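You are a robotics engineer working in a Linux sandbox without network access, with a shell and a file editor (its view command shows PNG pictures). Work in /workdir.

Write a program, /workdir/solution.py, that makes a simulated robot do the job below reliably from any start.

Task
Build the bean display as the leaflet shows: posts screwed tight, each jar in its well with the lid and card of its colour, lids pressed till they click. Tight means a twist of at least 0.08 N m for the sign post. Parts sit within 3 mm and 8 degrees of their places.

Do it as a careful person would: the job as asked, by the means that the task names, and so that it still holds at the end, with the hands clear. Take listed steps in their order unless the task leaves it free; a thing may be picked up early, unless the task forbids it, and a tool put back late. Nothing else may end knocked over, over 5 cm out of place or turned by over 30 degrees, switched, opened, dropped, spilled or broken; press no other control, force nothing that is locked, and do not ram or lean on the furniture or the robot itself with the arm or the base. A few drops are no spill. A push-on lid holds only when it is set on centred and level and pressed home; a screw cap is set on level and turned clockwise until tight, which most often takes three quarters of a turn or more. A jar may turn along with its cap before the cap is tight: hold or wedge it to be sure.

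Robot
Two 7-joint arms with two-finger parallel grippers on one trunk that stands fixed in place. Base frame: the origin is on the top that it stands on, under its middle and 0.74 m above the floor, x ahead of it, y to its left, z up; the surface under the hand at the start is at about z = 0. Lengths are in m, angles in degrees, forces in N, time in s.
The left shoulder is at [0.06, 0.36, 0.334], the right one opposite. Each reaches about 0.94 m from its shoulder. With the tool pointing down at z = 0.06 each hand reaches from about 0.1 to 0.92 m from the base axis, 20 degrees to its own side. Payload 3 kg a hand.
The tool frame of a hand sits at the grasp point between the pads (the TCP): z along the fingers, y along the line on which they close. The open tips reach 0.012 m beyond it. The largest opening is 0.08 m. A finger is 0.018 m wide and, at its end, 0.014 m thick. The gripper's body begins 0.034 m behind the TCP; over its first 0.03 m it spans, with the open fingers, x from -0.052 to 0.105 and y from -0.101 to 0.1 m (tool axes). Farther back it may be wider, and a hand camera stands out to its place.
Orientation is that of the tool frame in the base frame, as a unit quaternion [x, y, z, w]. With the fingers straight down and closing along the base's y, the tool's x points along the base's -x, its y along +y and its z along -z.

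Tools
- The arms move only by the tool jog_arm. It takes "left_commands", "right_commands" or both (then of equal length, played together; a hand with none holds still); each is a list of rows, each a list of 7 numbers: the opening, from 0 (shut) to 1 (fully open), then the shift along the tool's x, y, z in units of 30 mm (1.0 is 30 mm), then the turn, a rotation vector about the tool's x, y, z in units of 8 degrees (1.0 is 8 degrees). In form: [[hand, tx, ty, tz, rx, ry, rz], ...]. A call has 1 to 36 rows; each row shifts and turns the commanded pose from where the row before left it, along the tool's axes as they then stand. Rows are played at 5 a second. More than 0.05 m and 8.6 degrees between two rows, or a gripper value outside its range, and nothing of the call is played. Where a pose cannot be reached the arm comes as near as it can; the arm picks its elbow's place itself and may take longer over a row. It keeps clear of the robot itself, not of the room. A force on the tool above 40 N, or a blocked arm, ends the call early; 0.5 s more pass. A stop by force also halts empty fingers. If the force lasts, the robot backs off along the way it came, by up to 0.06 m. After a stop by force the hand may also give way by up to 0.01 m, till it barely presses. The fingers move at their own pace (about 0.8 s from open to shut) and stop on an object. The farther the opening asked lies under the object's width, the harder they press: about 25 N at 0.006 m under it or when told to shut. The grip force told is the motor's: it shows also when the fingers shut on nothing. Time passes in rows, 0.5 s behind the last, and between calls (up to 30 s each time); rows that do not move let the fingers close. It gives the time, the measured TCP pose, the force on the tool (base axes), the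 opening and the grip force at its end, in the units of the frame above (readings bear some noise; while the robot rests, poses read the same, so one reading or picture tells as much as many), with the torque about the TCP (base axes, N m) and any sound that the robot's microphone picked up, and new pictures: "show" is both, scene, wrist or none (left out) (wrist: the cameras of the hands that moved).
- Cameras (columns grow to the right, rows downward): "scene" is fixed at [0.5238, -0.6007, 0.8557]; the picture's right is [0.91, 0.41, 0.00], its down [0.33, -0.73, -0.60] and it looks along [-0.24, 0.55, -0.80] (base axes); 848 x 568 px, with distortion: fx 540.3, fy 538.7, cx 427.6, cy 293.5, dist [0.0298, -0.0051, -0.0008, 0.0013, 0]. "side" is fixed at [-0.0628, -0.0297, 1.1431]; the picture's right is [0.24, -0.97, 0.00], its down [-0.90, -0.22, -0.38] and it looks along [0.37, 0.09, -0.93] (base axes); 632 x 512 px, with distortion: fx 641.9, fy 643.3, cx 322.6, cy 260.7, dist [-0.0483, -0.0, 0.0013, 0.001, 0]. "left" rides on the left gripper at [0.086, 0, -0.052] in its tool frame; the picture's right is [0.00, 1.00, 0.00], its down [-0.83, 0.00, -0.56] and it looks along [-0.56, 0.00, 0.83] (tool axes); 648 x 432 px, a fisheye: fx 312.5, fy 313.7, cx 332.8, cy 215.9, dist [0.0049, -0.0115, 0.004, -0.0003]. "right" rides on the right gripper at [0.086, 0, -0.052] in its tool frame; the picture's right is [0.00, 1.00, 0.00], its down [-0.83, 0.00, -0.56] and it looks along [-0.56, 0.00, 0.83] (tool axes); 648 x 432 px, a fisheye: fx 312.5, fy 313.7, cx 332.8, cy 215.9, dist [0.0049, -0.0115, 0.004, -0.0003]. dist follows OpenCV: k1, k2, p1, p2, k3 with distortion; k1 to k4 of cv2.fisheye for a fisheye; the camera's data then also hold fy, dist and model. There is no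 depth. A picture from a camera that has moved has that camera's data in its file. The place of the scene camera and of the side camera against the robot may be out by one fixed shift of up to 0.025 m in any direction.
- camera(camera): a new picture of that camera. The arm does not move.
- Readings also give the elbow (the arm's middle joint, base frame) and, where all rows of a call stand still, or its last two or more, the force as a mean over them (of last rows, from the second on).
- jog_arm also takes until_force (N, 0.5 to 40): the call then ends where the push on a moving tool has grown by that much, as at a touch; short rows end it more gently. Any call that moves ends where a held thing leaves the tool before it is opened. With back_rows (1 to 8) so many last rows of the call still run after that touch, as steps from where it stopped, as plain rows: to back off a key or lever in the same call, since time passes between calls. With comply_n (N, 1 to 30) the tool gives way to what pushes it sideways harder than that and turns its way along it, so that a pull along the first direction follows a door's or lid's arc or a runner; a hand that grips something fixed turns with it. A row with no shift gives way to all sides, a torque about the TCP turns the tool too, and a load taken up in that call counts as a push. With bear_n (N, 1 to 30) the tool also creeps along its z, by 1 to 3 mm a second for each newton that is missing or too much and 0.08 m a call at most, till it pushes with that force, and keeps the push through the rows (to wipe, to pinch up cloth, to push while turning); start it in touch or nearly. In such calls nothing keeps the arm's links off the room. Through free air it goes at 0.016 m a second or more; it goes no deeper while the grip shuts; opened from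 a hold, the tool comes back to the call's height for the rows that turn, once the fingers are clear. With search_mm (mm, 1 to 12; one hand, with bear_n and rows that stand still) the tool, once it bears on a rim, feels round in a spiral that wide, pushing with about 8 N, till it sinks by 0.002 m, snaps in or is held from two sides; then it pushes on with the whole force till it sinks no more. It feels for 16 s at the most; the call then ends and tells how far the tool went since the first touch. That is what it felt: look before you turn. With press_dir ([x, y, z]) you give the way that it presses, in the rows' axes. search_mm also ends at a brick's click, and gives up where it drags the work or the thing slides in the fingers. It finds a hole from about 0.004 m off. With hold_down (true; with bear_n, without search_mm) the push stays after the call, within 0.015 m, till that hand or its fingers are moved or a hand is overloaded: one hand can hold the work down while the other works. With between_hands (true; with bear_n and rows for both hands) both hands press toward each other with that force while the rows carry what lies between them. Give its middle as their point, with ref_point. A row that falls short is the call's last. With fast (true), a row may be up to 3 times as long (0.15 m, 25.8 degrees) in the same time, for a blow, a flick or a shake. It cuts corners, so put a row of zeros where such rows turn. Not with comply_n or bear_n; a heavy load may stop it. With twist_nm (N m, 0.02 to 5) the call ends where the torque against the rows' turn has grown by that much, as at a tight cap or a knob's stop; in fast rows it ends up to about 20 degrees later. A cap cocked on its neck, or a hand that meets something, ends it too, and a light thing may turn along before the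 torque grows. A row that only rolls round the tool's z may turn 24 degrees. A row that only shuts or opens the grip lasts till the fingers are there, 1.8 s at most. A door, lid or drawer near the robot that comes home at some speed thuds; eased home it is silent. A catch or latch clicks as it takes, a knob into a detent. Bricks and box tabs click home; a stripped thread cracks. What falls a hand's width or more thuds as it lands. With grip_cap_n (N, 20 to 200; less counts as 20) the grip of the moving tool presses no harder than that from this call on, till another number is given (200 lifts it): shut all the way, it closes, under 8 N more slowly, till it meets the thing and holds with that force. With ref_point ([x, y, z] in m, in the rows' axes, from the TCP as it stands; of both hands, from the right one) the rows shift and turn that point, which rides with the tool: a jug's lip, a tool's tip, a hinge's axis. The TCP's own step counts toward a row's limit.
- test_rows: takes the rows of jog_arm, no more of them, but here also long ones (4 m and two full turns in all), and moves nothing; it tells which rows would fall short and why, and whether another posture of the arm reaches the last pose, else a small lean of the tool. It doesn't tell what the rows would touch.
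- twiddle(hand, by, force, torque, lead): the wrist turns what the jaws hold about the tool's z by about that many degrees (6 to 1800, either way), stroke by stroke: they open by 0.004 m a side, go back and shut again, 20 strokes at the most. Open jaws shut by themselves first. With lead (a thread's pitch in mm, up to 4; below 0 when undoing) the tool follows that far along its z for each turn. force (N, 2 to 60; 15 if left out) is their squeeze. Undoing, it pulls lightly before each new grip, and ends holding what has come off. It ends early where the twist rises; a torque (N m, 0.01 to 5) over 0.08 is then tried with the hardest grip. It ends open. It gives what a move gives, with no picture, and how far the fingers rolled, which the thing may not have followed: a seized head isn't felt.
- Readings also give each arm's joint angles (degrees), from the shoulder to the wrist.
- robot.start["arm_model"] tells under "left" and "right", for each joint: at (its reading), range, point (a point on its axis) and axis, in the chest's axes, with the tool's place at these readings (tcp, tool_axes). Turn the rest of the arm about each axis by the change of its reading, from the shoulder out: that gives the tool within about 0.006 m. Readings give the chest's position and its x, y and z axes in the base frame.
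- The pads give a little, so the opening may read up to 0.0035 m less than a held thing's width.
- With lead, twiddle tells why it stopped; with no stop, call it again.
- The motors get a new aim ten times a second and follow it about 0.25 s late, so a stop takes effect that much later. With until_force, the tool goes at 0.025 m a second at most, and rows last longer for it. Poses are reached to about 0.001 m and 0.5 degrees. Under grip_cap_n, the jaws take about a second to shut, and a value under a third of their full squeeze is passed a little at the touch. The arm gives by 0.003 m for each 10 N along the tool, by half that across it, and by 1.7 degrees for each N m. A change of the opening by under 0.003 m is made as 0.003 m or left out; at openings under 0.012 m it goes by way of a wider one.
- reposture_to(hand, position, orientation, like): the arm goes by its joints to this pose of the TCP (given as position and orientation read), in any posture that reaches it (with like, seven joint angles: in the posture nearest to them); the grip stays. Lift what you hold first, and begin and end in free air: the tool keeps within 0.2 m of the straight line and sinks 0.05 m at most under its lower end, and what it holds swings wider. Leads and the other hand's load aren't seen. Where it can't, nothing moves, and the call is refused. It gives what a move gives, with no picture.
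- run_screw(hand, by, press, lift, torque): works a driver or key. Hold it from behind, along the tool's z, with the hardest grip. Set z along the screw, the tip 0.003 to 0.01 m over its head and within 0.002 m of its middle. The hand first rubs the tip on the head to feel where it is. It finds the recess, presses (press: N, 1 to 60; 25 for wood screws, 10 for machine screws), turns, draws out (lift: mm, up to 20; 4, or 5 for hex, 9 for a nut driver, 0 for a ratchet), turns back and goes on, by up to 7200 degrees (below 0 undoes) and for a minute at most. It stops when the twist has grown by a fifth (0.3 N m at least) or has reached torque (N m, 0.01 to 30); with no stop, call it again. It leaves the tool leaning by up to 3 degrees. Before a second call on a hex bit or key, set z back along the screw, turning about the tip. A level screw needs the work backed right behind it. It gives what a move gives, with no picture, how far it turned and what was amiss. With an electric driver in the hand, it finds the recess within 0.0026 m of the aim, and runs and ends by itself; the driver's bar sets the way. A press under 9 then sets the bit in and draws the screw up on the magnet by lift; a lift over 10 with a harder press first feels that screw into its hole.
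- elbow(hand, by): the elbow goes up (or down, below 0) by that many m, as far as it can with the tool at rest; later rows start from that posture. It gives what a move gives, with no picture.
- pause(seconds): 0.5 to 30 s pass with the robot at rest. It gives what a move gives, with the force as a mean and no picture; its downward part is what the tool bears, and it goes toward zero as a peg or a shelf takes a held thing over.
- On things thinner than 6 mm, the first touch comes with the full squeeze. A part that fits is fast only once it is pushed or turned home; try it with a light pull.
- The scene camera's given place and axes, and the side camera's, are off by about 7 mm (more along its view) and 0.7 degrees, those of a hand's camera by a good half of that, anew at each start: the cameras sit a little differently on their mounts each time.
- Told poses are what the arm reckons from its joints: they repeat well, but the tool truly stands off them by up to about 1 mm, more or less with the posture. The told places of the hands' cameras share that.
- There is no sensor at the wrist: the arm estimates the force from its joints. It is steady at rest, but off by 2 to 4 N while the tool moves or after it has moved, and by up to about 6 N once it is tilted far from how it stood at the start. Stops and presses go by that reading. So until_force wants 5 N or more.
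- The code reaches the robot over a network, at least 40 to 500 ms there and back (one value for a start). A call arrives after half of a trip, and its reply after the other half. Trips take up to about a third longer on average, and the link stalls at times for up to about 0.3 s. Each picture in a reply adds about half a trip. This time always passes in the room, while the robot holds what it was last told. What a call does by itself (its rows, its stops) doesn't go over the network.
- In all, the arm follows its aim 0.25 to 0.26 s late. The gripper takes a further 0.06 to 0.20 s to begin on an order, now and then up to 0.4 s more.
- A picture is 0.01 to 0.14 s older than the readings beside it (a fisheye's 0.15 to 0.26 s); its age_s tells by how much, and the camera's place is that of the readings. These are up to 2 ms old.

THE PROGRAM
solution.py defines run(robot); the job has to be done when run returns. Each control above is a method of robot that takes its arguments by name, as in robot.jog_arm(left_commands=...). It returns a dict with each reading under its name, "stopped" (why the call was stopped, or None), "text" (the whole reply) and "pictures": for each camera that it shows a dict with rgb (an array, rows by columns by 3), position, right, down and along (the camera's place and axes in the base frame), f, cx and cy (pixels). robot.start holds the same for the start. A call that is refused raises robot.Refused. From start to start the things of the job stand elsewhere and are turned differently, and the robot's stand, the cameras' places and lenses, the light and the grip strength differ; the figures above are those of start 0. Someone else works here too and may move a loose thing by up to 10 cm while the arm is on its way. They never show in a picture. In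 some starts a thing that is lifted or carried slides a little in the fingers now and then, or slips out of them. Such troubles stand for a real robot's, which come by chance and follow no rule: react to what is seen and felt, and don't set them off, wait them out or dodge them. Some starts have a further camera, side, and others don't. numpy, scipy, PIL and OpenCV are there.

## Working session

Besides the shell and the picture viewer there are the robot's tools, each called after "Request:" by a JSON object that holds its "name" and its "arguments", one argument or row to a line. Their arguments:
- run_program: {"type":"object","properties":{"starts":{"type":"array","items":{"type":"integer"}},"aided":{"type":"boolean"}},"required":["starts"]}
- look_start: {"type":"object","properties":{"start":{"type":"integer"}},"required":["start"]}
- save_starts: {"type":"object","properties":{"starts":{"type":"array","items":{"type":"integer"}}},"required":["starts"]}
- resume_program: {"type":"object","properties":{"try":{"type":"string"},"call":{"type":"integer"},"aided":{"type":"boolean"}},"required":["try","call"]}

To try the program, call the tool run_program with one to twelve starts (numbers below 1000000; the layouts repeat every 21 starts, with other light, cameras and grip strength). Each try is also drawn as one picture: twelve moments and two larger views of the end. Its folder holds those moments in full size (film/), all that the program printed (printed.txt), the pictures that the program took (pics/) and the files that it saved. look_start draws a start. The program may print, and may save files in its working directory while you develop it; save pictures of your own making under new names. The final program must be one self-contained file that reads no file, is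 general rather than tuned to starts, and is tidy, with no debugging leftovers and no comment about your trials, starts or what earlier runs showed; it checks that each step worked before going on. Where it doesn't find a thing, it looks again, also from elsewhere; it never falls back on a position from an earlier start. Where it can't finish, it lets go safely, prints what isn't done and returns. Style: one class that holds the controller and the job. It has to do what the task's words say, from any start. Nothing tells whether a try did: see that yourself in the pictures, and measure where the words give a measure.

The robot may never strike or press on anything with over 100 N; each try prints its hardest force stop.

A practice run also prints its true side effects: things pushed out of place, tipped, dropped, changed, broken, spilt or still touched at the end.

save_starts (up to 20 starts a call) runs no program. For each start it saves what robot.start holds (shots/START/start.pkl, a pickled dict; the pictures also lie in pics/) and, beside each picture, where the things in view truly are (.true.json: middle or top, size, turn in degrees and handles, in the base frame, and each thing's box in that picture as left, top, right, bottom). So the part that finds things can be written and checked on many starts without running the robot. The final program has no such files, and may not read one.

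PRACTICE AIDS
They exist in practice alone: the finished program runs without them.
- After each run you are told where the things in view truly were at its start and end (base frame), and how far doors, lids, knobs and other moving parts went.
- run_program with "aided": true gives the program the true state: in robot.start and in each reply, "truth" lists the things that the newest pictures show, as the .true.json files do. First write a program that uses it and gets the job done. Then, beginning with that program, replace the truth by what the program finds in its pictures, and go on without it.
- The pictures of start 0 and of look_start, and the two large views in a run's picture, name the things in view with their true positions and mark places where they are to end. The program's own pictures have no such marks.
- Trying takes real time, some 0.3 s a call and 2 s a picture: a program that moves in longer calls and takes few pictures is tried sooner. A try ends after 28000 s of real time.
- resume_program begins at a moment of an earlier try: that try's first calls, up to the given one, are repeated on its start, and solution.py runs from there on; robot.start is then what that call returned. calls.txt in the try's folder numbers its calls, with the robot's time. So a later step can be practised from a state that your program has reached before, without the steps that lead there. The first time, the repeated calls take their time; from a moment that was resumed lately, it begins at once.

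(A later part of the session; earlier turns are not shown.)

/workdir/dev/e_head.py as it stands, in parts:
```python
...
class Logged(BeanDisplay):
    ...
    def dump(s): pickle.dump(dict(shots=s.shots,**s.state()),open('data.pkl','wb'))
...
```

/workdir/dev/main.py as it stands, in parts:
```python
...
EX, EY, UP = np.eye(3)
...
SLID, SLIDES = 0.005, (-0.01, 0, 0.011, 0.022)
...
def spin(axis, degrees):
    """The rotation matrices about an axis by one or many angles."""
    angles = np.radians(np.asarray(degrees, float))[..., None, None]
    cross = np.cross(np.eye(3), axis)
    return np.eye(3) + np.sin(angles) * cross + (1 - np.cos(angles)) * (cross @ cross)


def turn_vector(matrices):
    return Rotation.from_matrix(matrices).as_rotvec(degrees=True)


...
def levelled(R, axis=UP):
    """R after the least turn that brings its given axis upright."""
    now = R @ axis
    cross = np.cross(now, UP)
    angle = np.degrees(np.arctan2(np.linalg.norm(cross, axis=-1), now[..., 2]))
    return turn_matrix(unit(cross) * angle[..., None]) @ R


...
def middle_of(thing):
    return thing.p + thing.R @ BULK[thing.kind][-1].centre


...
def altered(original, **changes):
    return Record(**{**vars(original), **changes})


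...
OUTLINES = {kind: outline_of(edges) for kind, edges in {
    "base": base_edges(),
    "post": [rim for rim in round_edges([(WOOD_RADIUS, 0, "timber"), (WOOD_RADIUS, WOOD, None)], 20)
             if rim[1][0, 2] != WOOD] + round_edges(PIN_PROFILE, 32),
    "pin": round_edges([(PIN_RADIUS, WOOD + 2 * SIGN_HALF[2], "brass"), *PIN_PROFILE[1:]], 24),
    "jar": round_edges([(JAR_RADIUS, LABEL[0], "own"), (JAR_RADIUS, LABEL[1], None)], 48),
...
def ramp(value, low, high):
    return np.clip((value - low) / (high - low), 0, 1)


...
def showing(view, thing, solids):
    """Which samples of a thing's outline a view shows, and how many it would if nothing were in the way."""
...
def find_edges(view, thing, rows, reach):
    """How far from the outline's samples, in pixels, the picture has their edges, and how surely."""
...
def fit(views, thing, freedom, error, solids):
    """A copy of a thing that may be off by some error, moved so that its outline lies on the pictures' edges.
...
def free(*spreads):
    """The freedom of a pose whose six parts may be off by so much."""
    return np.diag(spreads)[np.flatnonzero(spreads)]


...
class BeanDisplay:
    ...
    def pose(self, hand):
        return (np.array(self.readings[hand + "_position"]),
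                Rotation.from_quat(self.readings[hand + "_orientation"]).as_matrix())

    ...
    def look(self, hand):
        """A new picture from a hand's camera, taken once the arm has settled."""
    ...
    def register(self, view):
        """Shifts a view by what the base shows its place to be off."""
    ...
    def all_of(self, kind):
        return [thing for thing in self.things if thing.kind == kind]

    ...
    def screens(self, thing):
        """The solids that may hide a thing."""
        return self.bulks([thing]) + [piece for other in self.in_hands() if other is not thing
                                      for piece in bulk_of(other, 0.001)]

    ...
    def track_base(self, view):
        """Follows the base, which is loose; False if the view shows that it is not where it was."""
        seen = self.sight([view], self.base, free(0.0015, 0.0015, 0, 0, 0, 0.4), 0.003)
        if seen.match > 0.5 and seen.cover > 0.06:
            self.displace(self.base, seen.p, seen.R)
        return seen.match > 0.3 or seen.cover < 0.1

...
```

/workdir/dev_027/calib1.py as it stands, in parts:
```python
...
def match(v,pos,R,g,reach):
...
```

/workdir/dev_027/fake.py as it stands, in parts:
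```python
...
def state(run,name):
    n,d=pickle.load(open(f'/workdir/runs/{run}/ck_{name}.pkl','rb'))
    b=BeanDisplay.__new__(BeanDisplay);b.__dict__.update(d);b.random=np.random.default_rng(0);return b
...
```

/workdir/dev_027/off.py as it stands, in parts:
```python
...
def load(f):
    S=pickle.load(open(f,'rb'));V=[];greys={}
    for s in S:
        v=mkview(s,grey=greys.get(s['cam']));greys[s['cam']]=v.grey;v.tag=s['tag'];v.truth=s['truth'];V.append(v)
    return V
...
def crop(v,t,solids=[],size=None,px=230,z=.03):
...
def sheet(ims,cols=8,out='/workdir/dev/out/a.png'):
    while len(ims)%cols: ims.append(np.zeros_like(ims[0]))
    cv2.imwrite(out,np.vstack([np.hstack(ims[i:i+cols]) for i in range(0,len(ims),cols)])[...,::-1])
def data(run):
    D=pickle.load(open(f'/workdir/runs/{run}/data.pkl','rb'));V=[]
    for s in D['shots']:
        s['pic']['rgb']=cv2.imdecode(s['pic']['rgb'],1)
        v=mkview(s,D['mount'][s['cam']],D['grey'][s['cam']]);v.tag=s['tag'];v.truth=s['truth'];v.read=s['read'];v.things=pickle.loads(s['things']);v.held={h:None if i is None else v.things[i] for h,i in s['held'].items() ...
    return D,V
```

```bash
cd /workdir/dev && cat > bench.py <<'E'
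"""cases(run) yields the two-view situations of a logged run, rebuilt exactly."""
from off import *
import re,os,copy
from fake import state
HALF={'post':.072,'jar':.031,'lid':.0075,'card':.023,'sign':.0225,'finial':.013}
def cases(run):
    D=pickle.load(open(f'/workdir/runs/{run}/data.pkl','rb'));S=D['shots']
    ck=sorted(glob.glob(f'/workdir/runs/{run}/ck_[0-9]*.pkl'))[0].split('ck_')[1][:-4]
    b=state(run,ck);b.sites=[];b.berths=[];b.mount=D['mount'];b.grey=D['grey']
    def view(i):
        s=S[i];b.readings=s['read'];pic={**s['pic'],'rgb':cv2.imdecode(s['pic']['rgb'],1)}
        b.things=pickle.loads(s['things']);b.base=b.things[0];b.held={h:None if j is None else b.things[j] for h,j in s['held'].items()}
        b.stand=lambda *a,**k:{'pictures':{s['cam']:pic}}
        return b.look(s['cam'])
    for line in open(f'/workdir/runs/{run}/log.txt'):
        if '== ' in line: name=line.split('== ')[1].split(' [')[0].split();kind=name[-1]
        m=re.match(r'\s+#(\d+) (take_aim|seen_in|finish|sight_\w+) v(\d)',line)
        if not m: continue
        i,who,n=int(m[1]),m[2],int(m[3]);hand=S[i]['cam']
        across=view(i-1) if n==2 else None
        own=view(i);b.track_base(own);views=[own]+([b.register(across)] if across else [])
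        thing=b.held[hand] or min(b.all_of(kind),key=lambda t:np.linalg.norm((t.p-b.pose(hand)[0])[:2]))
        c=thing.p+thing.R[:,2]*HALF[kind]
        T=[u for sh in S[i-n+1:i+1] for u in sh['truth'] or [] if u['name'].split()[-1]==kind and np.linalg.norm(u['centre']-c)<.04]
        u=min(T,key=lambda u:np.linalg.norm(u['centre']-c)) if T else None
        yield Record(run=run,i=i,who=who,hand=hand,kind=kind,b=b,views=views,thing=thing,true=None if u is None else np.array(u['centre']),tilt=None if u is None else u['tilt'])
def centre(t): return t.p+t.R[:,2]*HALF[t.kind]
def per_view(views,t,solids):
    out=[]
    for v in views:
        rows,whole=showing(v,t,solids)
        if len(rows)>1:
            off,sure,_=find_edges(v,t,rows,2);out.append((len(rows),whole,float((sure*ramp(np.abs(off),2.2,1)).sum())))
        else: out.append((len(rows),whole,0.))
    return out
if __name__=='__main__':
    for run in sys.argv[1:]:
        for c in cases(run):
            if c.true is None: continue
            t=altered(c.thing,p=c.thing.p+c.true-centre(c.thing));sol=c.b.screens(c.thing)
            t=fit(c.views,t,free(.001,.001,.001,1,1,1),.002,sol)
            print(run[-2:],c.i,c.who[:4],c.kind,c.tilt,' '.join(f'{f:.0f}/{n}/{w}' for n,w,f in per_view(c.views,t,sol)),end=' | ')
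E
OMP_NUM_THREADS=1 python bench.py 028_start24 028_start25 028_start39 | tr '|' '\n' | awk '{k=$4" "$3; a[k]=a[k]"  "$6"+"$7} END{for(k in a) print k":"a[k]}' | sort
```

```text
 :  +
card fini:  47/47/47+11/25/33  36/36/36+23/36/36  46/47/47+22/27/33  33/33/33+7/25/33  44/47/47+14/23/33  32/33/33+29/33/33  35/36/36+8/15/33  33/47/47+19/33/33  43/47/47+27/33/33  27/33/33+20/28/33  41/47/47+17/33/33  47/47/47+23/36/36
card seen:  17/17/56+13/20/56  11/12/56+13/16/56  12/13/56+14/15/56  26/26/34+30/31/56  27/45/56+16/21/56  2/14/56+13/21/56  7/10/56+21/21/56  39/45/56+19/21/56  8/13/56+21/22/56  24/25/56+21/21/56  34/45/56+18/25/56  36/42/56+20/25/56  21/22/56+19/21/56  15/20/56+21/28/56  15/20/56+25/29/56
card take:  20/20/56+29/43/56  26/26/56+31/44/56  24/26/56+45/46/56  25/27/56+45/47/56  25/26/34+33/45/56  42/48/56+33/41/56  26/26/56+32/40/56  18/30/56+37/41/56  47/48/56+40/43/56  19/28/56+38/42/56  39/39/56+29/34/56  47/48/56+22/45/56  47/48/56+40/44/56  29/40/56+32/41/56  21/23/56+26/45/56  20/24/56+29/47/56
finial fini:  29/38/38+40/42/42  18/36/36+38/40/40  24/38/38+39/40/40  30/38/38+34/40/40
finial seen:  19/24/40+26/27/42  17/21/38+18/20/40  17/23/40+11/12/40  16/28/42+20/25/40
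finial take:  18/22/40+26/30/42  18/21/38+20/22/40  13/24/40+18/20/40  14/26/42+18/29/42
jar fini:  31/31/31+35/38/38  29/30/30+20/37/37  27/28/28+34/37/37  24/24/24+34/37/37  25/28/28+28/38/38  22/24/24+34/36/36  27/27/27+36/38/38  24/24/24+33/36/36  29/29/29+35/38/38  23/24/24+17/18/36  15/20/20+24/37/37  19/20/20+31/36/36
jar seen:  0/7/7+11/15/38  0/0/0+29/32/35  15/17/34+18/19/38  16/17/34+10/25/37  31/32/32+24/26/37  30/30/30+17/18/37  30/32/32+23/30/38  29/30/30+18/18/36  31/32/32+19/19/38  30/30/30+25/27/36  32/32/32+19/19/38  30/30/30+8/18/36  27/28/28+18/30/37  26/28/28+13/18/36
jar take:  0/0/0+0/0/40  8/9/9+9/25/38  8/9/9+9/25/38  8/10/10+10/25/38  8/8/8+10/25/38  8/8/8+14/26/36  0/0/0+33/33/36  32/34/34+19/19/38  33/34/34+23/26/38  31/32/32+26/30/38  29/30/30+23/29/38  31/32/32+27/30/38  30/30/30+25/27/36  32/32/32+24/27/38  29/30/30+25/28/36  32/32/32+21/28/38  30/30/30+24/25/36  28/28/28+26/31/38  27/28/28+22/27/36
lid fini:  46/56/56+25/54/56  48/56/56+25/53/56  45/56/56+38/51/56  44/56/56+48/50/56  43/56/56+55/56/56  46/56/56+56/56/56  47/56/56+51/54/56  54/56/56+44/56/56  45/52/56+38/56/56  54/56/56+46/56/56  52/56/56+25/56/56  51/56/56+34/41/56
lid seen:  23/28/48+37/37/56  40/46/56+23/44/56  30/43/56+9/21/56  37/48/56+10/13/56  41/46/56+25/25/56  38/48/56+24/26/56  37/48/56+18/19/56  41/44/56+12/14/56  36/44/56+11/12/56  23/47/56+8/8/56  37/43/56+2/4/56  30/50/56+13/29/56  40/44/56+15/19/56
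lid take:  26/28/48+27/34/56  35/46/56+19/45/56  32/46/56+17/43/56  41/48/56+23/36/56  34/50/56+19/38/56  45/48/56+27/32/56  27/48/56+28/33/56  37/46/56+36/36/56  38/44/56+18/28/56  46/50/56+20/38/56  22/47/56+14/33/56  38/44/56+18/24/56  28/44/56+14/31/56  38/42/56+18/20/56
post fini:  81/120/120+91/113/122  105/120/120+116/122/122  79/120/120+113/121/121
post seen:  91/102/121+79/82/121  77/96/121+59/83/122  65/98/121+82/86/122
post take:  94/102/121+79/84/121  75/91/121+69/85/120  86/102/121+73/88/122
sign fini:  39/59/98+77/106/116  32/59/98+71/105/116
sign seen:  17/23/98+80/93/116  8/19/98+70/90/116
sign take:  18/23/98+59/75/116  15/19/98+76/112/116
```

```bash
cd /workdir/dev && cat > bshow.py <<'E'
from bench import *
# bshow.py kind who which(0 own,1 observer) runs...
kind,who,which=sys.argv[1],sys.argv[2],int(sys.argv[3]);ims=[]
for run in sys.argv[4:]:
    for c in cases(run):
        if c.kind!=kind or not c.who.startswith(who) or c.true is None or len(c.views)<=which: continue
        t=altered(c.thing,p=c.thing.p+c.true-centre(c.thing));sol=c.b.screens(c.thing)
        t=fit(c.views,t,free(.001,.001,.001,1,1,1),.002,sol)
        im=crop(c.views[which],t,sol,size={'post':.1,'sign':.2,'finial':.03}.get(kind,.045),px=320,z=HALF[kind])
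        cv2.putText(im,f'{run[-2:]} {c.i}',(5,15),0,.5,(255,255,0),1);ims.append(im)
sheet(ims[:20],5)
E
OMP_NUM_THREADS=1 python bshow.py lid take 1 028_start24 028_start25 028_start39
```

```text
(no output)
```

View /workdir/dev/out/a.png

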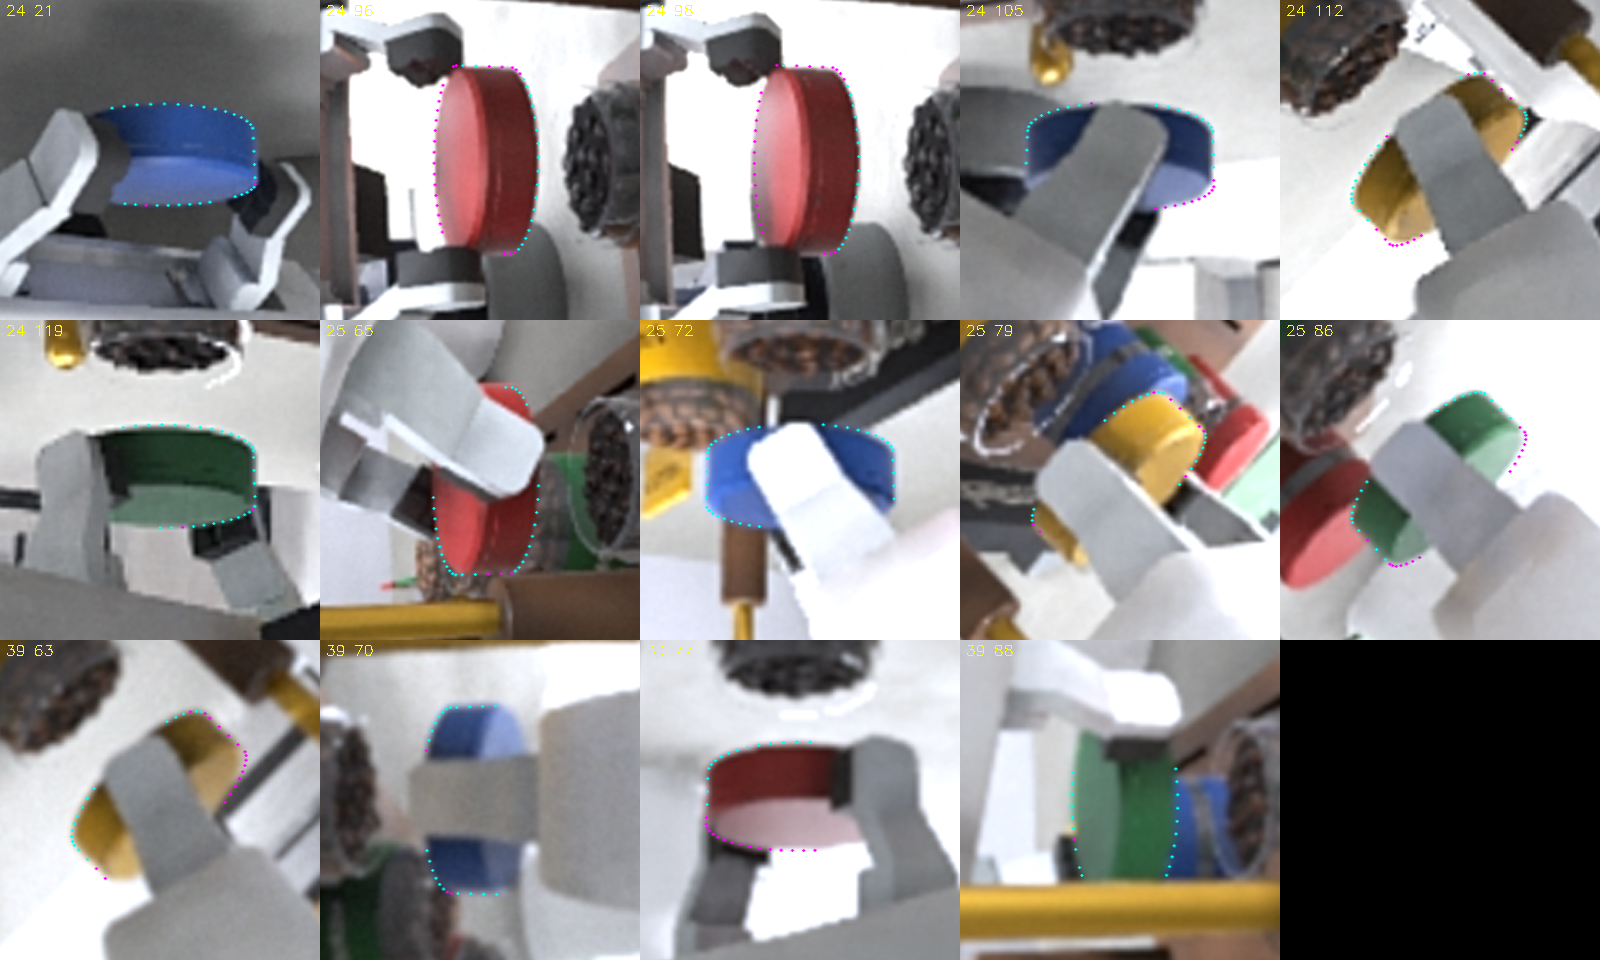

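```bash
cd /workdir/dev && cat > bcand.py <<'E'
from bench import *
rng=np.random.default_rng(1);OUT=[]
for run in sys.argv[2:]:
    for c in cases(run):
        if c.true is None or (c.tilt>3): continue
        b,views,hand=c.b,c.views,c.hand;sol=b.screens(c.thing);tcp,axes=b.pose(hand);held=c.who!='finish'
        good=altered(c.thing,R=levelled(c.thing.R) if c.tilt<1 else c.thing.R);good.p=c.thing.p+c.true-centre(good)
        play=.2 if held else 1.5
        for mode in range(3 if c.who=='take_aim' else 2):
            slide,tilt=0,0
            lever0=np.linalg.norm(OUTLINES[c.kind].point@good.R.T+good.p-tcp,axis=1).max();mt=min(16,np.degrees(.033/lever0))
            if mode==1: slide=rng.uniform(.005,.024)*(1 if c.who=='take_aim' else -.5)
            if mode==2: slide,tilt=rng.uniform(0,.018),rng.choice([-1,1])*rng.uniform(.3,1)*mt
            T=spin(axes[:,1],tilt)
            thing=altered(good,p=tcp+T@(good.p+slide*UP-tcp)+rng.normal(0,.0004,3),R=T@good.R)
            pivot=tcp if held else middle_of(thing)
            lever=np.linalg.norm(OUTLINES[thing.kind].point@thing.R.T+thing.p-pivot,axis=1).max()
            def fitted(guess,slack):
                turns=axes.T*[[play],[max(slack,play)],[play*(thing.kind in("card","sign"))]]
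                freedom=np.vstack([np.c_[0.001*np.vstack([axes.T,slack*UP]),np.zeros((4,3))],np.c_[np.radians(np.cross(turns,guess.p-pivot)),turns]])
                return fit(views,guess,freedom,0.003+0.001*slack,sol)
            t0=time.time();C=[fitted(thing,1)]
            for s in SLIDES:
                for turn in spin(axes[:,1],min(np.degrees(0.011/lever),20)*np.arange(-3,4)):
                    C.append(fitted(altered(thing,p=pivot+turn@(thing.p-pivot)-s*UP,R=turn@thing.R),5))
            rows=[dict(pv=per_view(views,t,sol),m=t.match,c=t.cover,err=centre(t)-c.true,rot=np.linalg.norm(turn_vector(t.R@good.R.T)),d=centre(t)-centre(thing),r=np.linalg.norm(turn_vector(t.R@thing.R.T))) for t in C]
            OUT.append(dict(run=run,i=c.i,who=c.who,kind=c.kind,mode=mode,slide=slide,tilt=tilt,rows=rows,t=time.time()-t0))
pickle.dump(OUT,open(sys.argv[1],'wb'))
E
(OMP_NUM_THREADS=1 python bcand.py out/c1.pkl 028_start24 028_start41 &  OMP_NUM_THREADS=1 python bcand.py out/c2.pkl 028_start25 028_start39; wait) 2>&1 | tail; ls -la out/c?.pkl
```

```text
-rw-r--r-- 1 agent agent 1026009 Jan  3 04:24 out/c1.pkl
-rw-r--r-- 1 agent agent 1377442 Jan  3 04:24 out/c2.pkl
```

```bash
cd /workdir/dev && cat > beval.py <<'E'
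import pickle,sys,numpy as np,glob
np.set_printoptions(precision=1,suppress=True,linewidth=200)
O=sum((pickle.load(open(f,'rb')) for f in glob.glob('out/c?.pkl')),[])
print(len(O),'cases; mean time',np.mean([o['t'] for o in O]))
def bad(r): return np.linalg.norm(r['err'][:2])>.003 or abs(r['err'][2])>.004 or r['rot']>4.5
def old(r): return r['m']*r['c']/(r['c']+.3)
def summed(l): return lambda r: sum(f-l*n for n,w,f in r['pv'])
def norm(l): return lambda r: sum((f-l*n)/max(w,25) for n,w,f in r['pv'])
def test(name,score,margin,rel=False,show=False,pen=0):
    res={}
    for o in O:
        rows=o['rows'];s=np.array([score(r)-pen*(np.linalg.norm(r['d'])/.02+r['r']/15) for r in rows]);j=1+s[1:].argmax()
        n=sum(x[0] for x in rows[0]['pv'])
        pick=j if s[j]>s[0]+margin*(n if rel else 1) else 0
        k=(o['who'][:4],min(o['mode'],1));res.setdefault(k,[]).append(bad(rows[pick]))
        if show and bad(rows[pick]): print('  ',o['run'][-2:],o['i'],o['who'][:4],o['kind'],o['mode'],f"s{o['slide']*1000:.0f} t{o['tilt']:.0f}",'pick',pick,rows[pick]['err']*1000,f"{rows[pick]['rot']:.0f}",[f'{f:.0f}/{n}' for n,w,f in rows[pick]['pv']],'plain',[f'{f:.0f}/{n}' for n,w,f in rows[0]['pv']],'good',[[f'{f:.0f}/{n}' for n,w,f in r['pv']] for r in sorted([r for r in rows if not bad(r)],key=score)[-1:]])
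    print(name,margin,{f'{k[0]}{k[1]}':f'{sum(v)}/{len(v)}' for k,v in sorted(res.items())})
if __name__=='__main__':
    for m in(.07,.12,.2): test('old',old,m)
    for l in(.2,.4,.55):
        for m in (.05,.1,.15): test(f'sum{l}',summed(l),m,True)
        for m in (.1,.2): test(f'norm{l}',norm(l),m)
E
python beval.py
```

```text
363 cases; mean time 0.5168371371329652
old 0.07 {'fini0': '1/47', 'fini1': '7/47', 'seen0': '1/52', 'seen1': '6/52', 'take0': '1/55', 'take1': '5/110'}
old 0.12 {'fini0': '0/47', 'fini1': '9/47', 'seen0': '1/52', 'seen1': '6/52', 'take0': '1/55', 'take1': '5/110'}
old 0.2 {'fini0': '0/47', 'fini1': '12/47', 'seen0': '0/52', 'seen1': '9/52', 'take0': '1/55', 'take1': '7/110'}
sum0.2 0.05 {'fini0': '0/47', 'fini1': '3/47', 'seen0': '5/52', 'seen1': '5/52', 'take0': '1/55', 'take1': '6/110'}
sum0.2 0.1 {'fini0': '0/47', 'fini1': '3/47', 'seen0': '3/52', 'seen1': '5/52', 'take0': '1/55', 'take1': '6/110'}
sum0.2 0.15 {'fini0': '0/47', 'fini1': '5/47', 'seen0': '2/52', 'seen1': '5/52', 'take0': '1/55', 'take1': '6/110'}
norm0.2 0.1 {'fini0': '0/47', 'fini1': '3/47', 'seen0': '4/52', 'seen1': '6/52', 'take0': '1/55', 'take1': '7/110'}
norm0.2 0.2 {'fini0': '0/47', 'fini1': '2/47', 'seen0': '1/52', 'seen1': '8/52', 'take0': '1/55', 'take1': '7/110'}
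sum0.4 0.05 {'fini0': '1/47', 'fini1': '2/47', 'seen0': '3/52', 'seen1': '6/52', 'take0': '1/55', 'take1': '5/110'}
sum0.4 0.1 {'fini0': '0/47', 'fini1': '2/47', 'seen0': '2/52', 'seen1': '6/52', 'take0': '1/55', 'take1': '5/110'}
sum0.4 0.15 {'fini0': '0/47', 'fini1': '6/47', 'seen0': '2/52', 'seen1': '6/52', 'take0': '1/55', 'take1': '5/110'}
norm0.4 0.1 {'fini0': '1/47', 'fini1': '3/47', 'seen0': '2/52', 'seen1': '6/52', 'take0': '0/55', 'take1': '6/110'}
norm0.4 0.2 {'fini0': '0/47', 'fini1': '2/47', 'seen0': '1/52', 'seen1': '9/52', 'take0': '0/55', 'take1': '6/110'}
sum0.55 0.05 {'fini0': '1/47', 'fini1': '4/47', 'seen0': '4/52', 'seen1': '7/52', 'take0': '2/55', 'take1': '5/110'}
sum0.55 0.1 {'fini0': '1/47', 'fini1': '3/47', 'seen0': '2/52', 'seen1': '7/52', 'take0': '1/55', 'take1': '5/110'}
sum0.55 0.15 {'fini0': '0/47', 'fini1': '7/47', 'seen0': '1/52', 'seen1': '7/52', 'take0': '1/55', 'take1': '5/110'}
norm0.55 0.1 {'fini0': '1/47', 'fini1': '5/47', 'seen0': '1/52', 'seen1': '7/52', 'take0': '0/55', 'take1': '6/110'}
norm0.55 0.2 {'fini0': '1/47', 'fini1': '7/47', 'seen0': '0/52', 'seen1': '10/52', 'take0': '0/55', 'take1': '6/110'}
```

```bash
cd /workdir/dev && python -c "
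from beval import *
test('sum',summed(.4),.1,True,True)"; OMP_NUM_THREADS=1 python bshow.py card seen 1 028_start24 028_start25 028_start39; cp out/a.png out/b.png;  OMP_NUM_THREADS=1 python bshow.py card seen 0 028_start24 028_start25 028_start39; python -c "
import cv2,numpy as np
cv2.imwrite('out/a.png',cv2.resize(np.vstack([cv2.imread('out/b.png'),cv2.imread('out/a.png')]),None,fx=.8,fy=.8,interpolation=cv2.INTER_AREA))"
```

```text
363 cases; mean time 0.5168371371329652
   25 81 seen lid 1 s-9 t0 pick 25 [  1.6   0.7 -39.1] 2 ['31/32', '29/29'] plain ['7/26', '8/24'] good [['41/44', '13/14']]
   39 65 seen lid 1 s-7 t0 pick 25 [  0.7  -0.7 -38.9] 0 ['19/20', '27/29'] plain ['7/29', '0/19'] good [['25/49', '6/7']]
   39 106 fini card 1 s-11 t0 pick 5 [-0.3 -0.3 -0.4] 13 ['27/32', '16/25'] plain ['19/27', '5/22'] good []
   39 130 take finial 2 s17 t-14 pick 26 [-0.3 -0.6  1.2] 6 ['14/25', '20/23'] plain ['1/13', '3/10'] good []
   39 132 seen finial 1 s-11 t0 pick 4 [ 0.3 -0.5  0.9] 5 ['19/24', '11/13'] plain ['1/17', '2/16'] good []
   39 137 take finial 2 s6 t-7 pick 19 [ 0.6 -1.1  0.9] 7 ['13/24', '18/29'] plain ['14/25', '9/29'] good [['13/26', '18/30']]
   24 45 take jar 0 s0 t0 pick 26 [ -0.9  -4.6 -21.2] 17 ['9/17', '0/0'] plain ['0/0', '0/0'] good [['0/0', '0/0']]
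   24 45 take jar 2 s3 t-14 pick 24 [  0.7   5.3 -12.6] 32 ['0/0', '4/5'] plain ['0/0', '0/0'] good [['0/0', '2/2']]
   24 96 take lid 2 s8 t-10 pick 19 [-0.1 -0.3 -0.8] 5 ['40/46', '19/46'] plain ['13/37', '2/43'] good [['38/46', '20/45']]
   24 128 seen card 1 s-6 t0 pick 24 [ -0.1   0.5 -21.7] 4 ['13/15', '18/20'] plain ['16/19', '4/18'] good [['17/19', '16/24']]
   24 135 seen card 0 s0 t0 pick 5 [-0.6 -0.6  6.7] 0 ['18/22', '29/32'] plain ['10/12', '13/16'] good [['11/12', '14/16']]
   24 135 seen card 1 s-11 t0 pick 18 [ -0.8  -0.7 -19. ] 0 ['5/6', '23/26'] plain ['6/8', '13/25'] good [['10/11', '14/17']]
   24 141 seen card 0 s0 t0 pick 4 [0.5 0.3 4.8] 2 ['22/27', '19/22'] plain ['13/13', '13/14'] good [['12/13', '14/15']]
   24 153 seen card 1 s-4 t0 pick 0 [-0.3  1.4 -5.1] 1 ['33/39', '17/19'] plain ['33/39', '17/19'] good [['34/45', '16/21']]
   24 155 fini card 1 s-11 t0 pick 11 [-0.2  0.2 -5. ] 0 ['41/45', '16/25'] plain ['38/43', '3/23'] good [['33/34', '16/27']]
   24 179 take finial 2 s9 t-12 pick 18 [-0.2 -0.4  1.4] 6 ['18/20', '23/24'] plain ['1/24', '5/26'] good [['18/21', '22/23']]
sum 0.1 {'fini0': '0/47', 'fini1': '2/47', 'seen0': '2/52', 'seen1': '6/52', 'take0': '1/55', 'take1': '5/110'}
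```

View /workdir/dev/out/a.png

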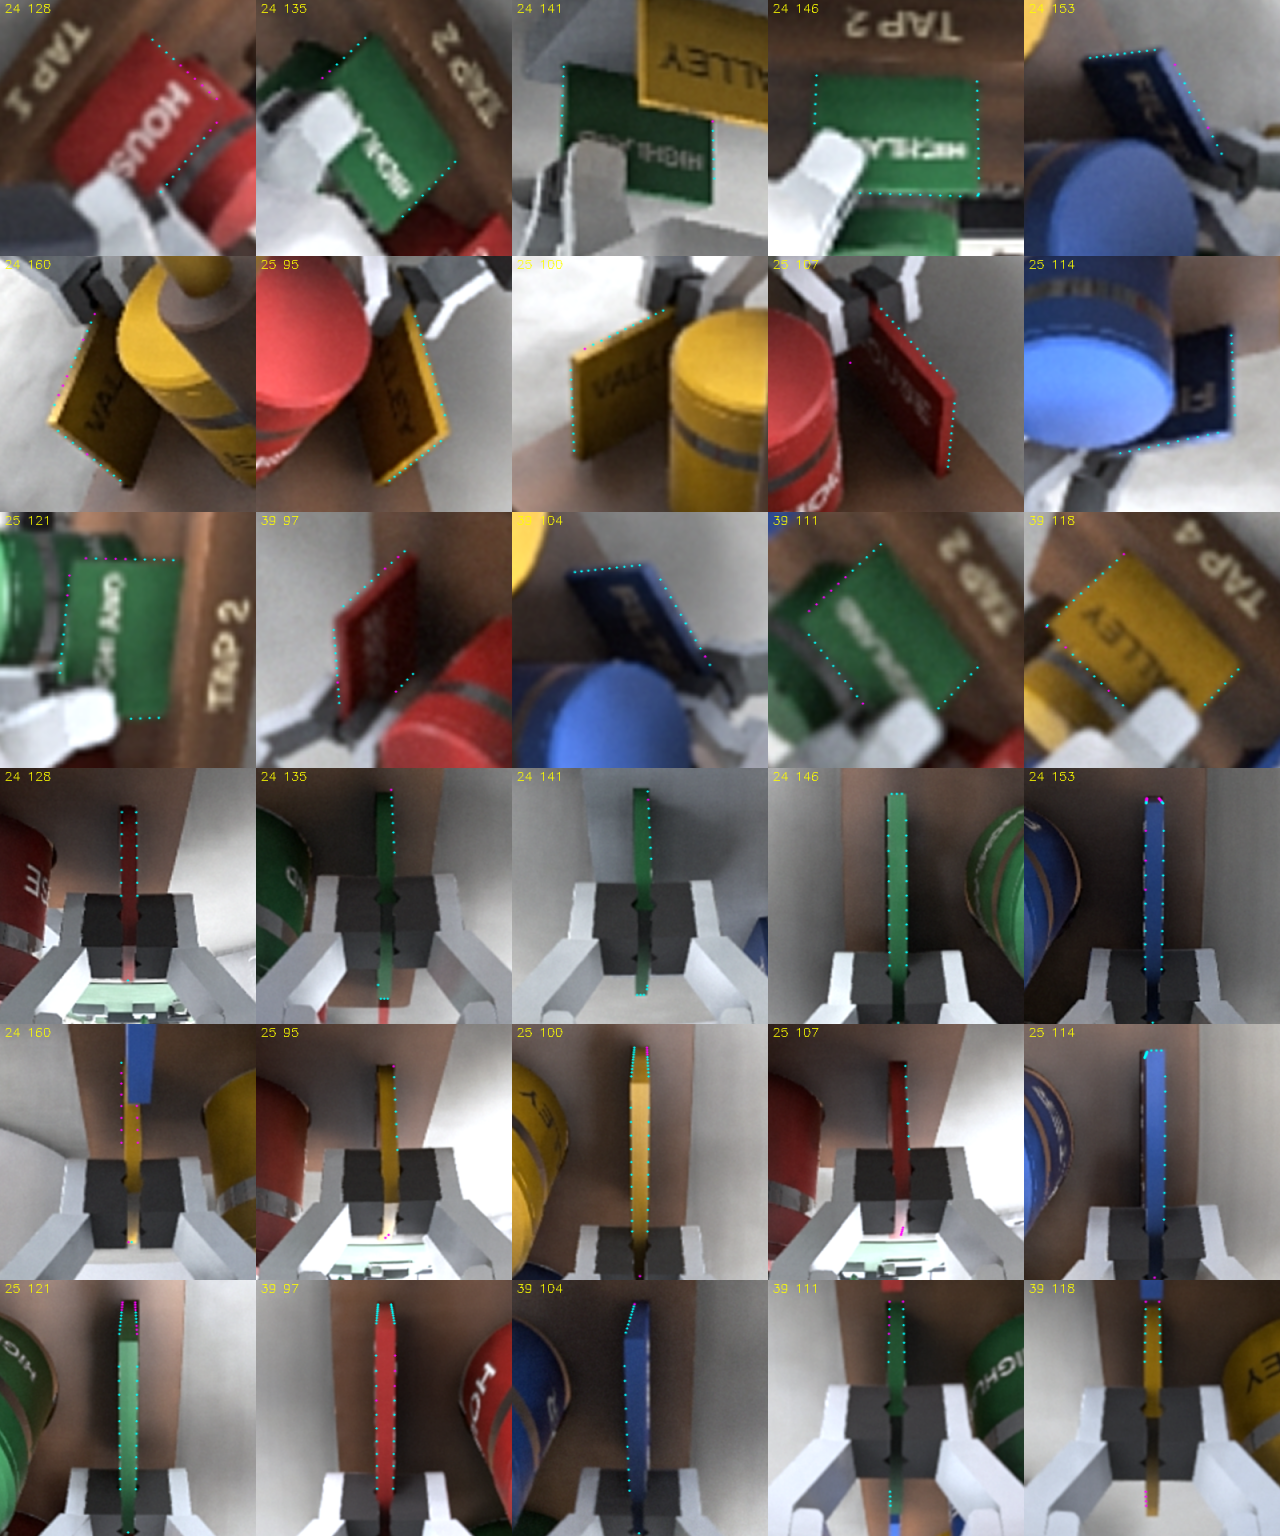

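```bash
cd /workdir/dev && cat > beval2.py <<'E'
from beval import *
DEPTH=dict(post=.01,jar=.014,lid=.01,card=.014,sign=.058,finial=.013)
def FN(r): return sum(x[2] for x in r['pv']),sum(x[0] for x in r['pv'])
def test2(dm,miss,gain,lam=.4,show=False):
    res={}
    for o in O:
        rows=o['rows'];k=o['kind'];floor=-.003-{'take_aim':.028+DEPTH[k],'seen_in':.007*(k=='card')+.004*(k=='post'),'finish':0}[o['who']]
        s=np.array([FN(r)[0]-lam*FN(r)[1] if r['err'][2]>floor or i==0 else -99 for i,r in enumerate(rows)]);j=1+s[1:].argmax()
        (f0,n0),(f1,n1)=FN(rows[0]),FN(rows[j])
        pick=j if f1/max(n1,1)>f0/max(n0,1)+dm and n0-f0>miss and s[j]>s[0]+gain else 0
        key=(o['who'][:4],min(o['mode'],1));res.setdefault(key,[]).append(bad(rows[pick]))
        if show and bad(rows[pick]): print('  ',o['run'][-2:],o['i'],o['who'][:4],o['kind'],o['mode'],f"s{o['slide']*1000:.0f} t{o['tilt']:.0f}",'pick',pick,rows[pick]['err']*1000,f"{rows[pick]['rot']:.0f}",[f'{f:.0f}/{n}' for n,w,f in rows[j]['pv']],'plain',[f'{f:.0f}/{n}' for n,w,f in rows[0]['pv']])
    print(dm,miss,gain,{f'{k[0]}{k[1]}':f'{sum(v)}/{len(v)}' for k,v in sorted(res.items())})
for dm in(.05,.08,.12):
    for miss in(5,8):
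        for gain in(2,5): test2(dm,miss,gain)
test2(.08,8,3,show=True)
E
python beval2.py
```

```text
363 cases; mean time 0.5168371371329652
0.05 5 2 {'fini0': '1/47', 'fini1': '4/47', 'seen0': '0/52', 'seen1': '2/52', 'take0': '0/55', 'take1': '6/110'}
0.05 5 5 {'fini0': '0/47', 'fini1': '3/47', 'seen0': '0/52', 'seen1': '2/52', 'take0': '0/55', 'take1': '6/110'}
0.05 8 2 {'fini0': '1/47', 'fini1': '4/47', 'seen0': '0/52', 'seen1': '2/52', 'take0': '0/55', 'take1': '6/110'}
0.05 8 5 {'fini0': '0/47', 'fini1': '3/47', 'seen0': '0/52', 'seen1': '2/52', 'take0': '0/55', 'take1': '6/110'}
0.08 5 2 {'fini0': '0/47', 'fini1': '4/47', 'seen0': '0/52', 'seen1': '2/52', 'take0': '0/55', 'take1': '6/110'}
0.08 5 5 {'fini0': '0/47', 'fini1': '4/47', 'seen0': '0/52', 'seen1': '2/52', 'take0': '0/55', 'take1': '6/110'}
0.08 8 2 {'fini0': '0/47', 'fini1': '4/47', 'seen0': '0/52', 'seen1': '2/52', 'take0': '0/55', 'take1': '6/110'}
0.08 8 5 {'fini0': '0/47', 'fini1': '4/47', 'seen0': '0/52', 'seen1': '2/52', 'take0': '0/55', 'take1': '6/110'}
0.12 5 2 {'fini0': '0/47', 'fini1': '7/47', 'seen0': '0/52', 'seen1': '2/52', 'take0': '0/55', 'take1': '6/110'}
0.12 5 5 {'fini0': '0/47', 'fini1': '7/47', 'seen0': '0/52', 'seen1': '2/52', 'take0': '0/55', 'take1': '6/110'}
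0.12 8 2 {'fini0': '0/47', 'fini1': '7/47', 'seen0': '0/52', 'seen1': '2/52', 'take0': '0/55', 'take1': '6/110'}
0.12 8 5 {'fini0': '0/47', 'fini1': '7/47', 'seen0': '0/52', 'seen1': '2/52', 'take0': '0/55', 'take1': '6/110'}
   25 102 fini card 1 s-10 t0 pick 5 [-0.4 -0.1 -0.8] 16 ['46/47', '8/20'] plain ['38/43', '5/18']
   39 106 fini card 1 s-11 t0 pick 5 [-0.3 -0.3 -0.4] 13 ['27/32', '16/25'] plain ['19/27', '5/22']
   39 130 take finial 2 s17 t-14 pick 26 [-0.3 -0.6  1.2] 6 ['14/25', '20/23'] plain ['1/13', '3/10']
   39 132 seen finial 1 s-11 t0 pick 4 [ 0.3 -0.5  0.9] 5 ['19/24', '11/13'] plain ['1/17', '2/16']
   39 137 take finial 2 s6 t-7 pick 19 [ 0.6 -1.1  0.9] 7 ['13/24', '18/29'] plain ['14/25', '9/29']
   24 45 take jar 1 s18 t0 pick 0 [ 0.1 -0.3 17.8] 0 ['0/0', '3/4'] plain ['0/0', '1/5']
   24 45 take jar 2 s3 t-14 pick 0 [0.5 2.3 3.4] 14 ['0/0', '4/5'] plain ['0/0', '0/0']
   24 96 take lid 2 s8 t-10 pick 19 [-0.1 -0.3 -0.8] 5 ['40/46', '19/46'] plain ['13/37', '2/43']
   24 148 fini card 1 s-6 t0 pick 0 [ 0.4  0.  -5. ] 1 ['36/36', '23/36'] plain ['31/34', '17/31']
   24 153 seen card 1 s-4 t0 pick 0 [-0.3  1.4 -5.1] 1 ['33/39', '16/19'] plain ['33/39', '17/19']
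   24 155 fini card 1 s-11 t0 pick 5 [-0.2 -1.1 -2.7] 12 ['42/47', '13/25'] plain ['38/43', '3/23']
   24 179 take finial 2 s9 t-12 pick 18 [-0.2 -0.4  1.4] 6 ['18/20', '23/24'] plain ['1/24', '5/26']
0.08 8 3 {'fini0': '0/47', 'fini1': '4/47', 'seen0': '0/52', 'seen1': '2/52', 'take0': '0/55', 'take1': '6/110'}
```

```bash
cd /workdir && grep -h -B3 "press_home" runs/02[2-7]*/log.txt | grep -E "press_home|bear 14" | awk '{print $1,$2,$3}' | sed -E 's/\[[0-9]+\]//' | sort | uniq -c; grep -h -B1 "press_home" runs/02[2-7]*/log.txt | grep -E "FORCE|bear" | sed -E 's/.*FORCE \[ *[-0-9.]+ +[-0-9.]+ +([-0-9.]+)\].*/\1/' | sort -n | awk '{printf "%s ",$0}' | cut -c1-1500; echo; grep -l "press_home False" runs/02*/log.txt
```

```text
     14  bear 14
     14 press_home False top
     45 press_home True top
   [301] jog_arm left stopped in row 12 (left hand): FORCE [ 208.1 -151.5   74. ] [0.9 0.9 2.2]    [304] bear 14 {} sank -0.4 went [-0.2  0.3  0.2] F [-1.3  0.9  0.9]    [336] bear 14 {} sank -0.4 went [-0.2 -0.3 -0.1] F [-2.7  1.7  2.7]    [359] jog_arm right stopped in row 12 (right hand): FORCE [207.4 -17.3  74. ] [2.4 0.8 1.5]    [360] bear 14 {} sank -0.2 went [-0.7  0.1 -0.1] F [-2.   0.6  2.5]    [384] bear 14 {} sank -0.5 went [ 0.4 -0.7  0. ] F [-2.   2.8  2. ]    [408] bear 14 {} sank -0.2 went [-0.6  0.2 -0.3] F [-2.5  0.4  3.1]    [432] bear 14 {} sank -0.1 went [ 0.4 -0.1  0.4] F [-1.2  1.3  0.6]    [432] jog_arm left stopped in row 12 (left hand): FORCE [208.  157.1  75. ] [ 0.2 -2.3  1.9]    [456] bear 14 {} sank -0.2 went [ 0.9 -0.1  0.1] F [-3.5  1.8  0.6]    [480] bear 14 {} sank -0.3 went [-0.2  0.1 -0.1] F [-1.2  1.8  2.6]    [504] bear 14 {} sank 0.0 went [ 0.2  0.3 -0.2] F [-2.   2.8  3.8]    [528] bear 14 {} sank -0.2 went [ 0.  -0.1 -0.1] F [-1.7  2.8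  4.1]    [552] bear 14 {} sank -0.1 went [-0.2 -0.1  0. ] F [-2.4  3.   3.2]    [576] bear 14 {} sank -0.3 went [-0.2  0.  -0.1] F [-0.7  1.   3.9]    [600] bear 14 {} sank -0.7 went [-0.6 -0.6 -0.5] F [-0.1  0.3  2.5]    [624] bear 14 {} sank -0.5 went [ 0.6 -0.3 -0.3] F [-2.   2.4  2.5] 71.9 72.1 72.2 72.2 72.3 72.3 72.3 72.4 72.5 72.7 72.7 72.8 73.9 73.9 73.9 74.1 74.1 74.1 74.2 74.2 74.2 74.3 74.3 74.3 74.4 74.5 74.7 74.7 74.7 74.8 74.9 75.1 75.1 75.2 75.2 75.3 75.4 75.4 75.5 75.6 76.1 

runs/027_start25/log.txt
```

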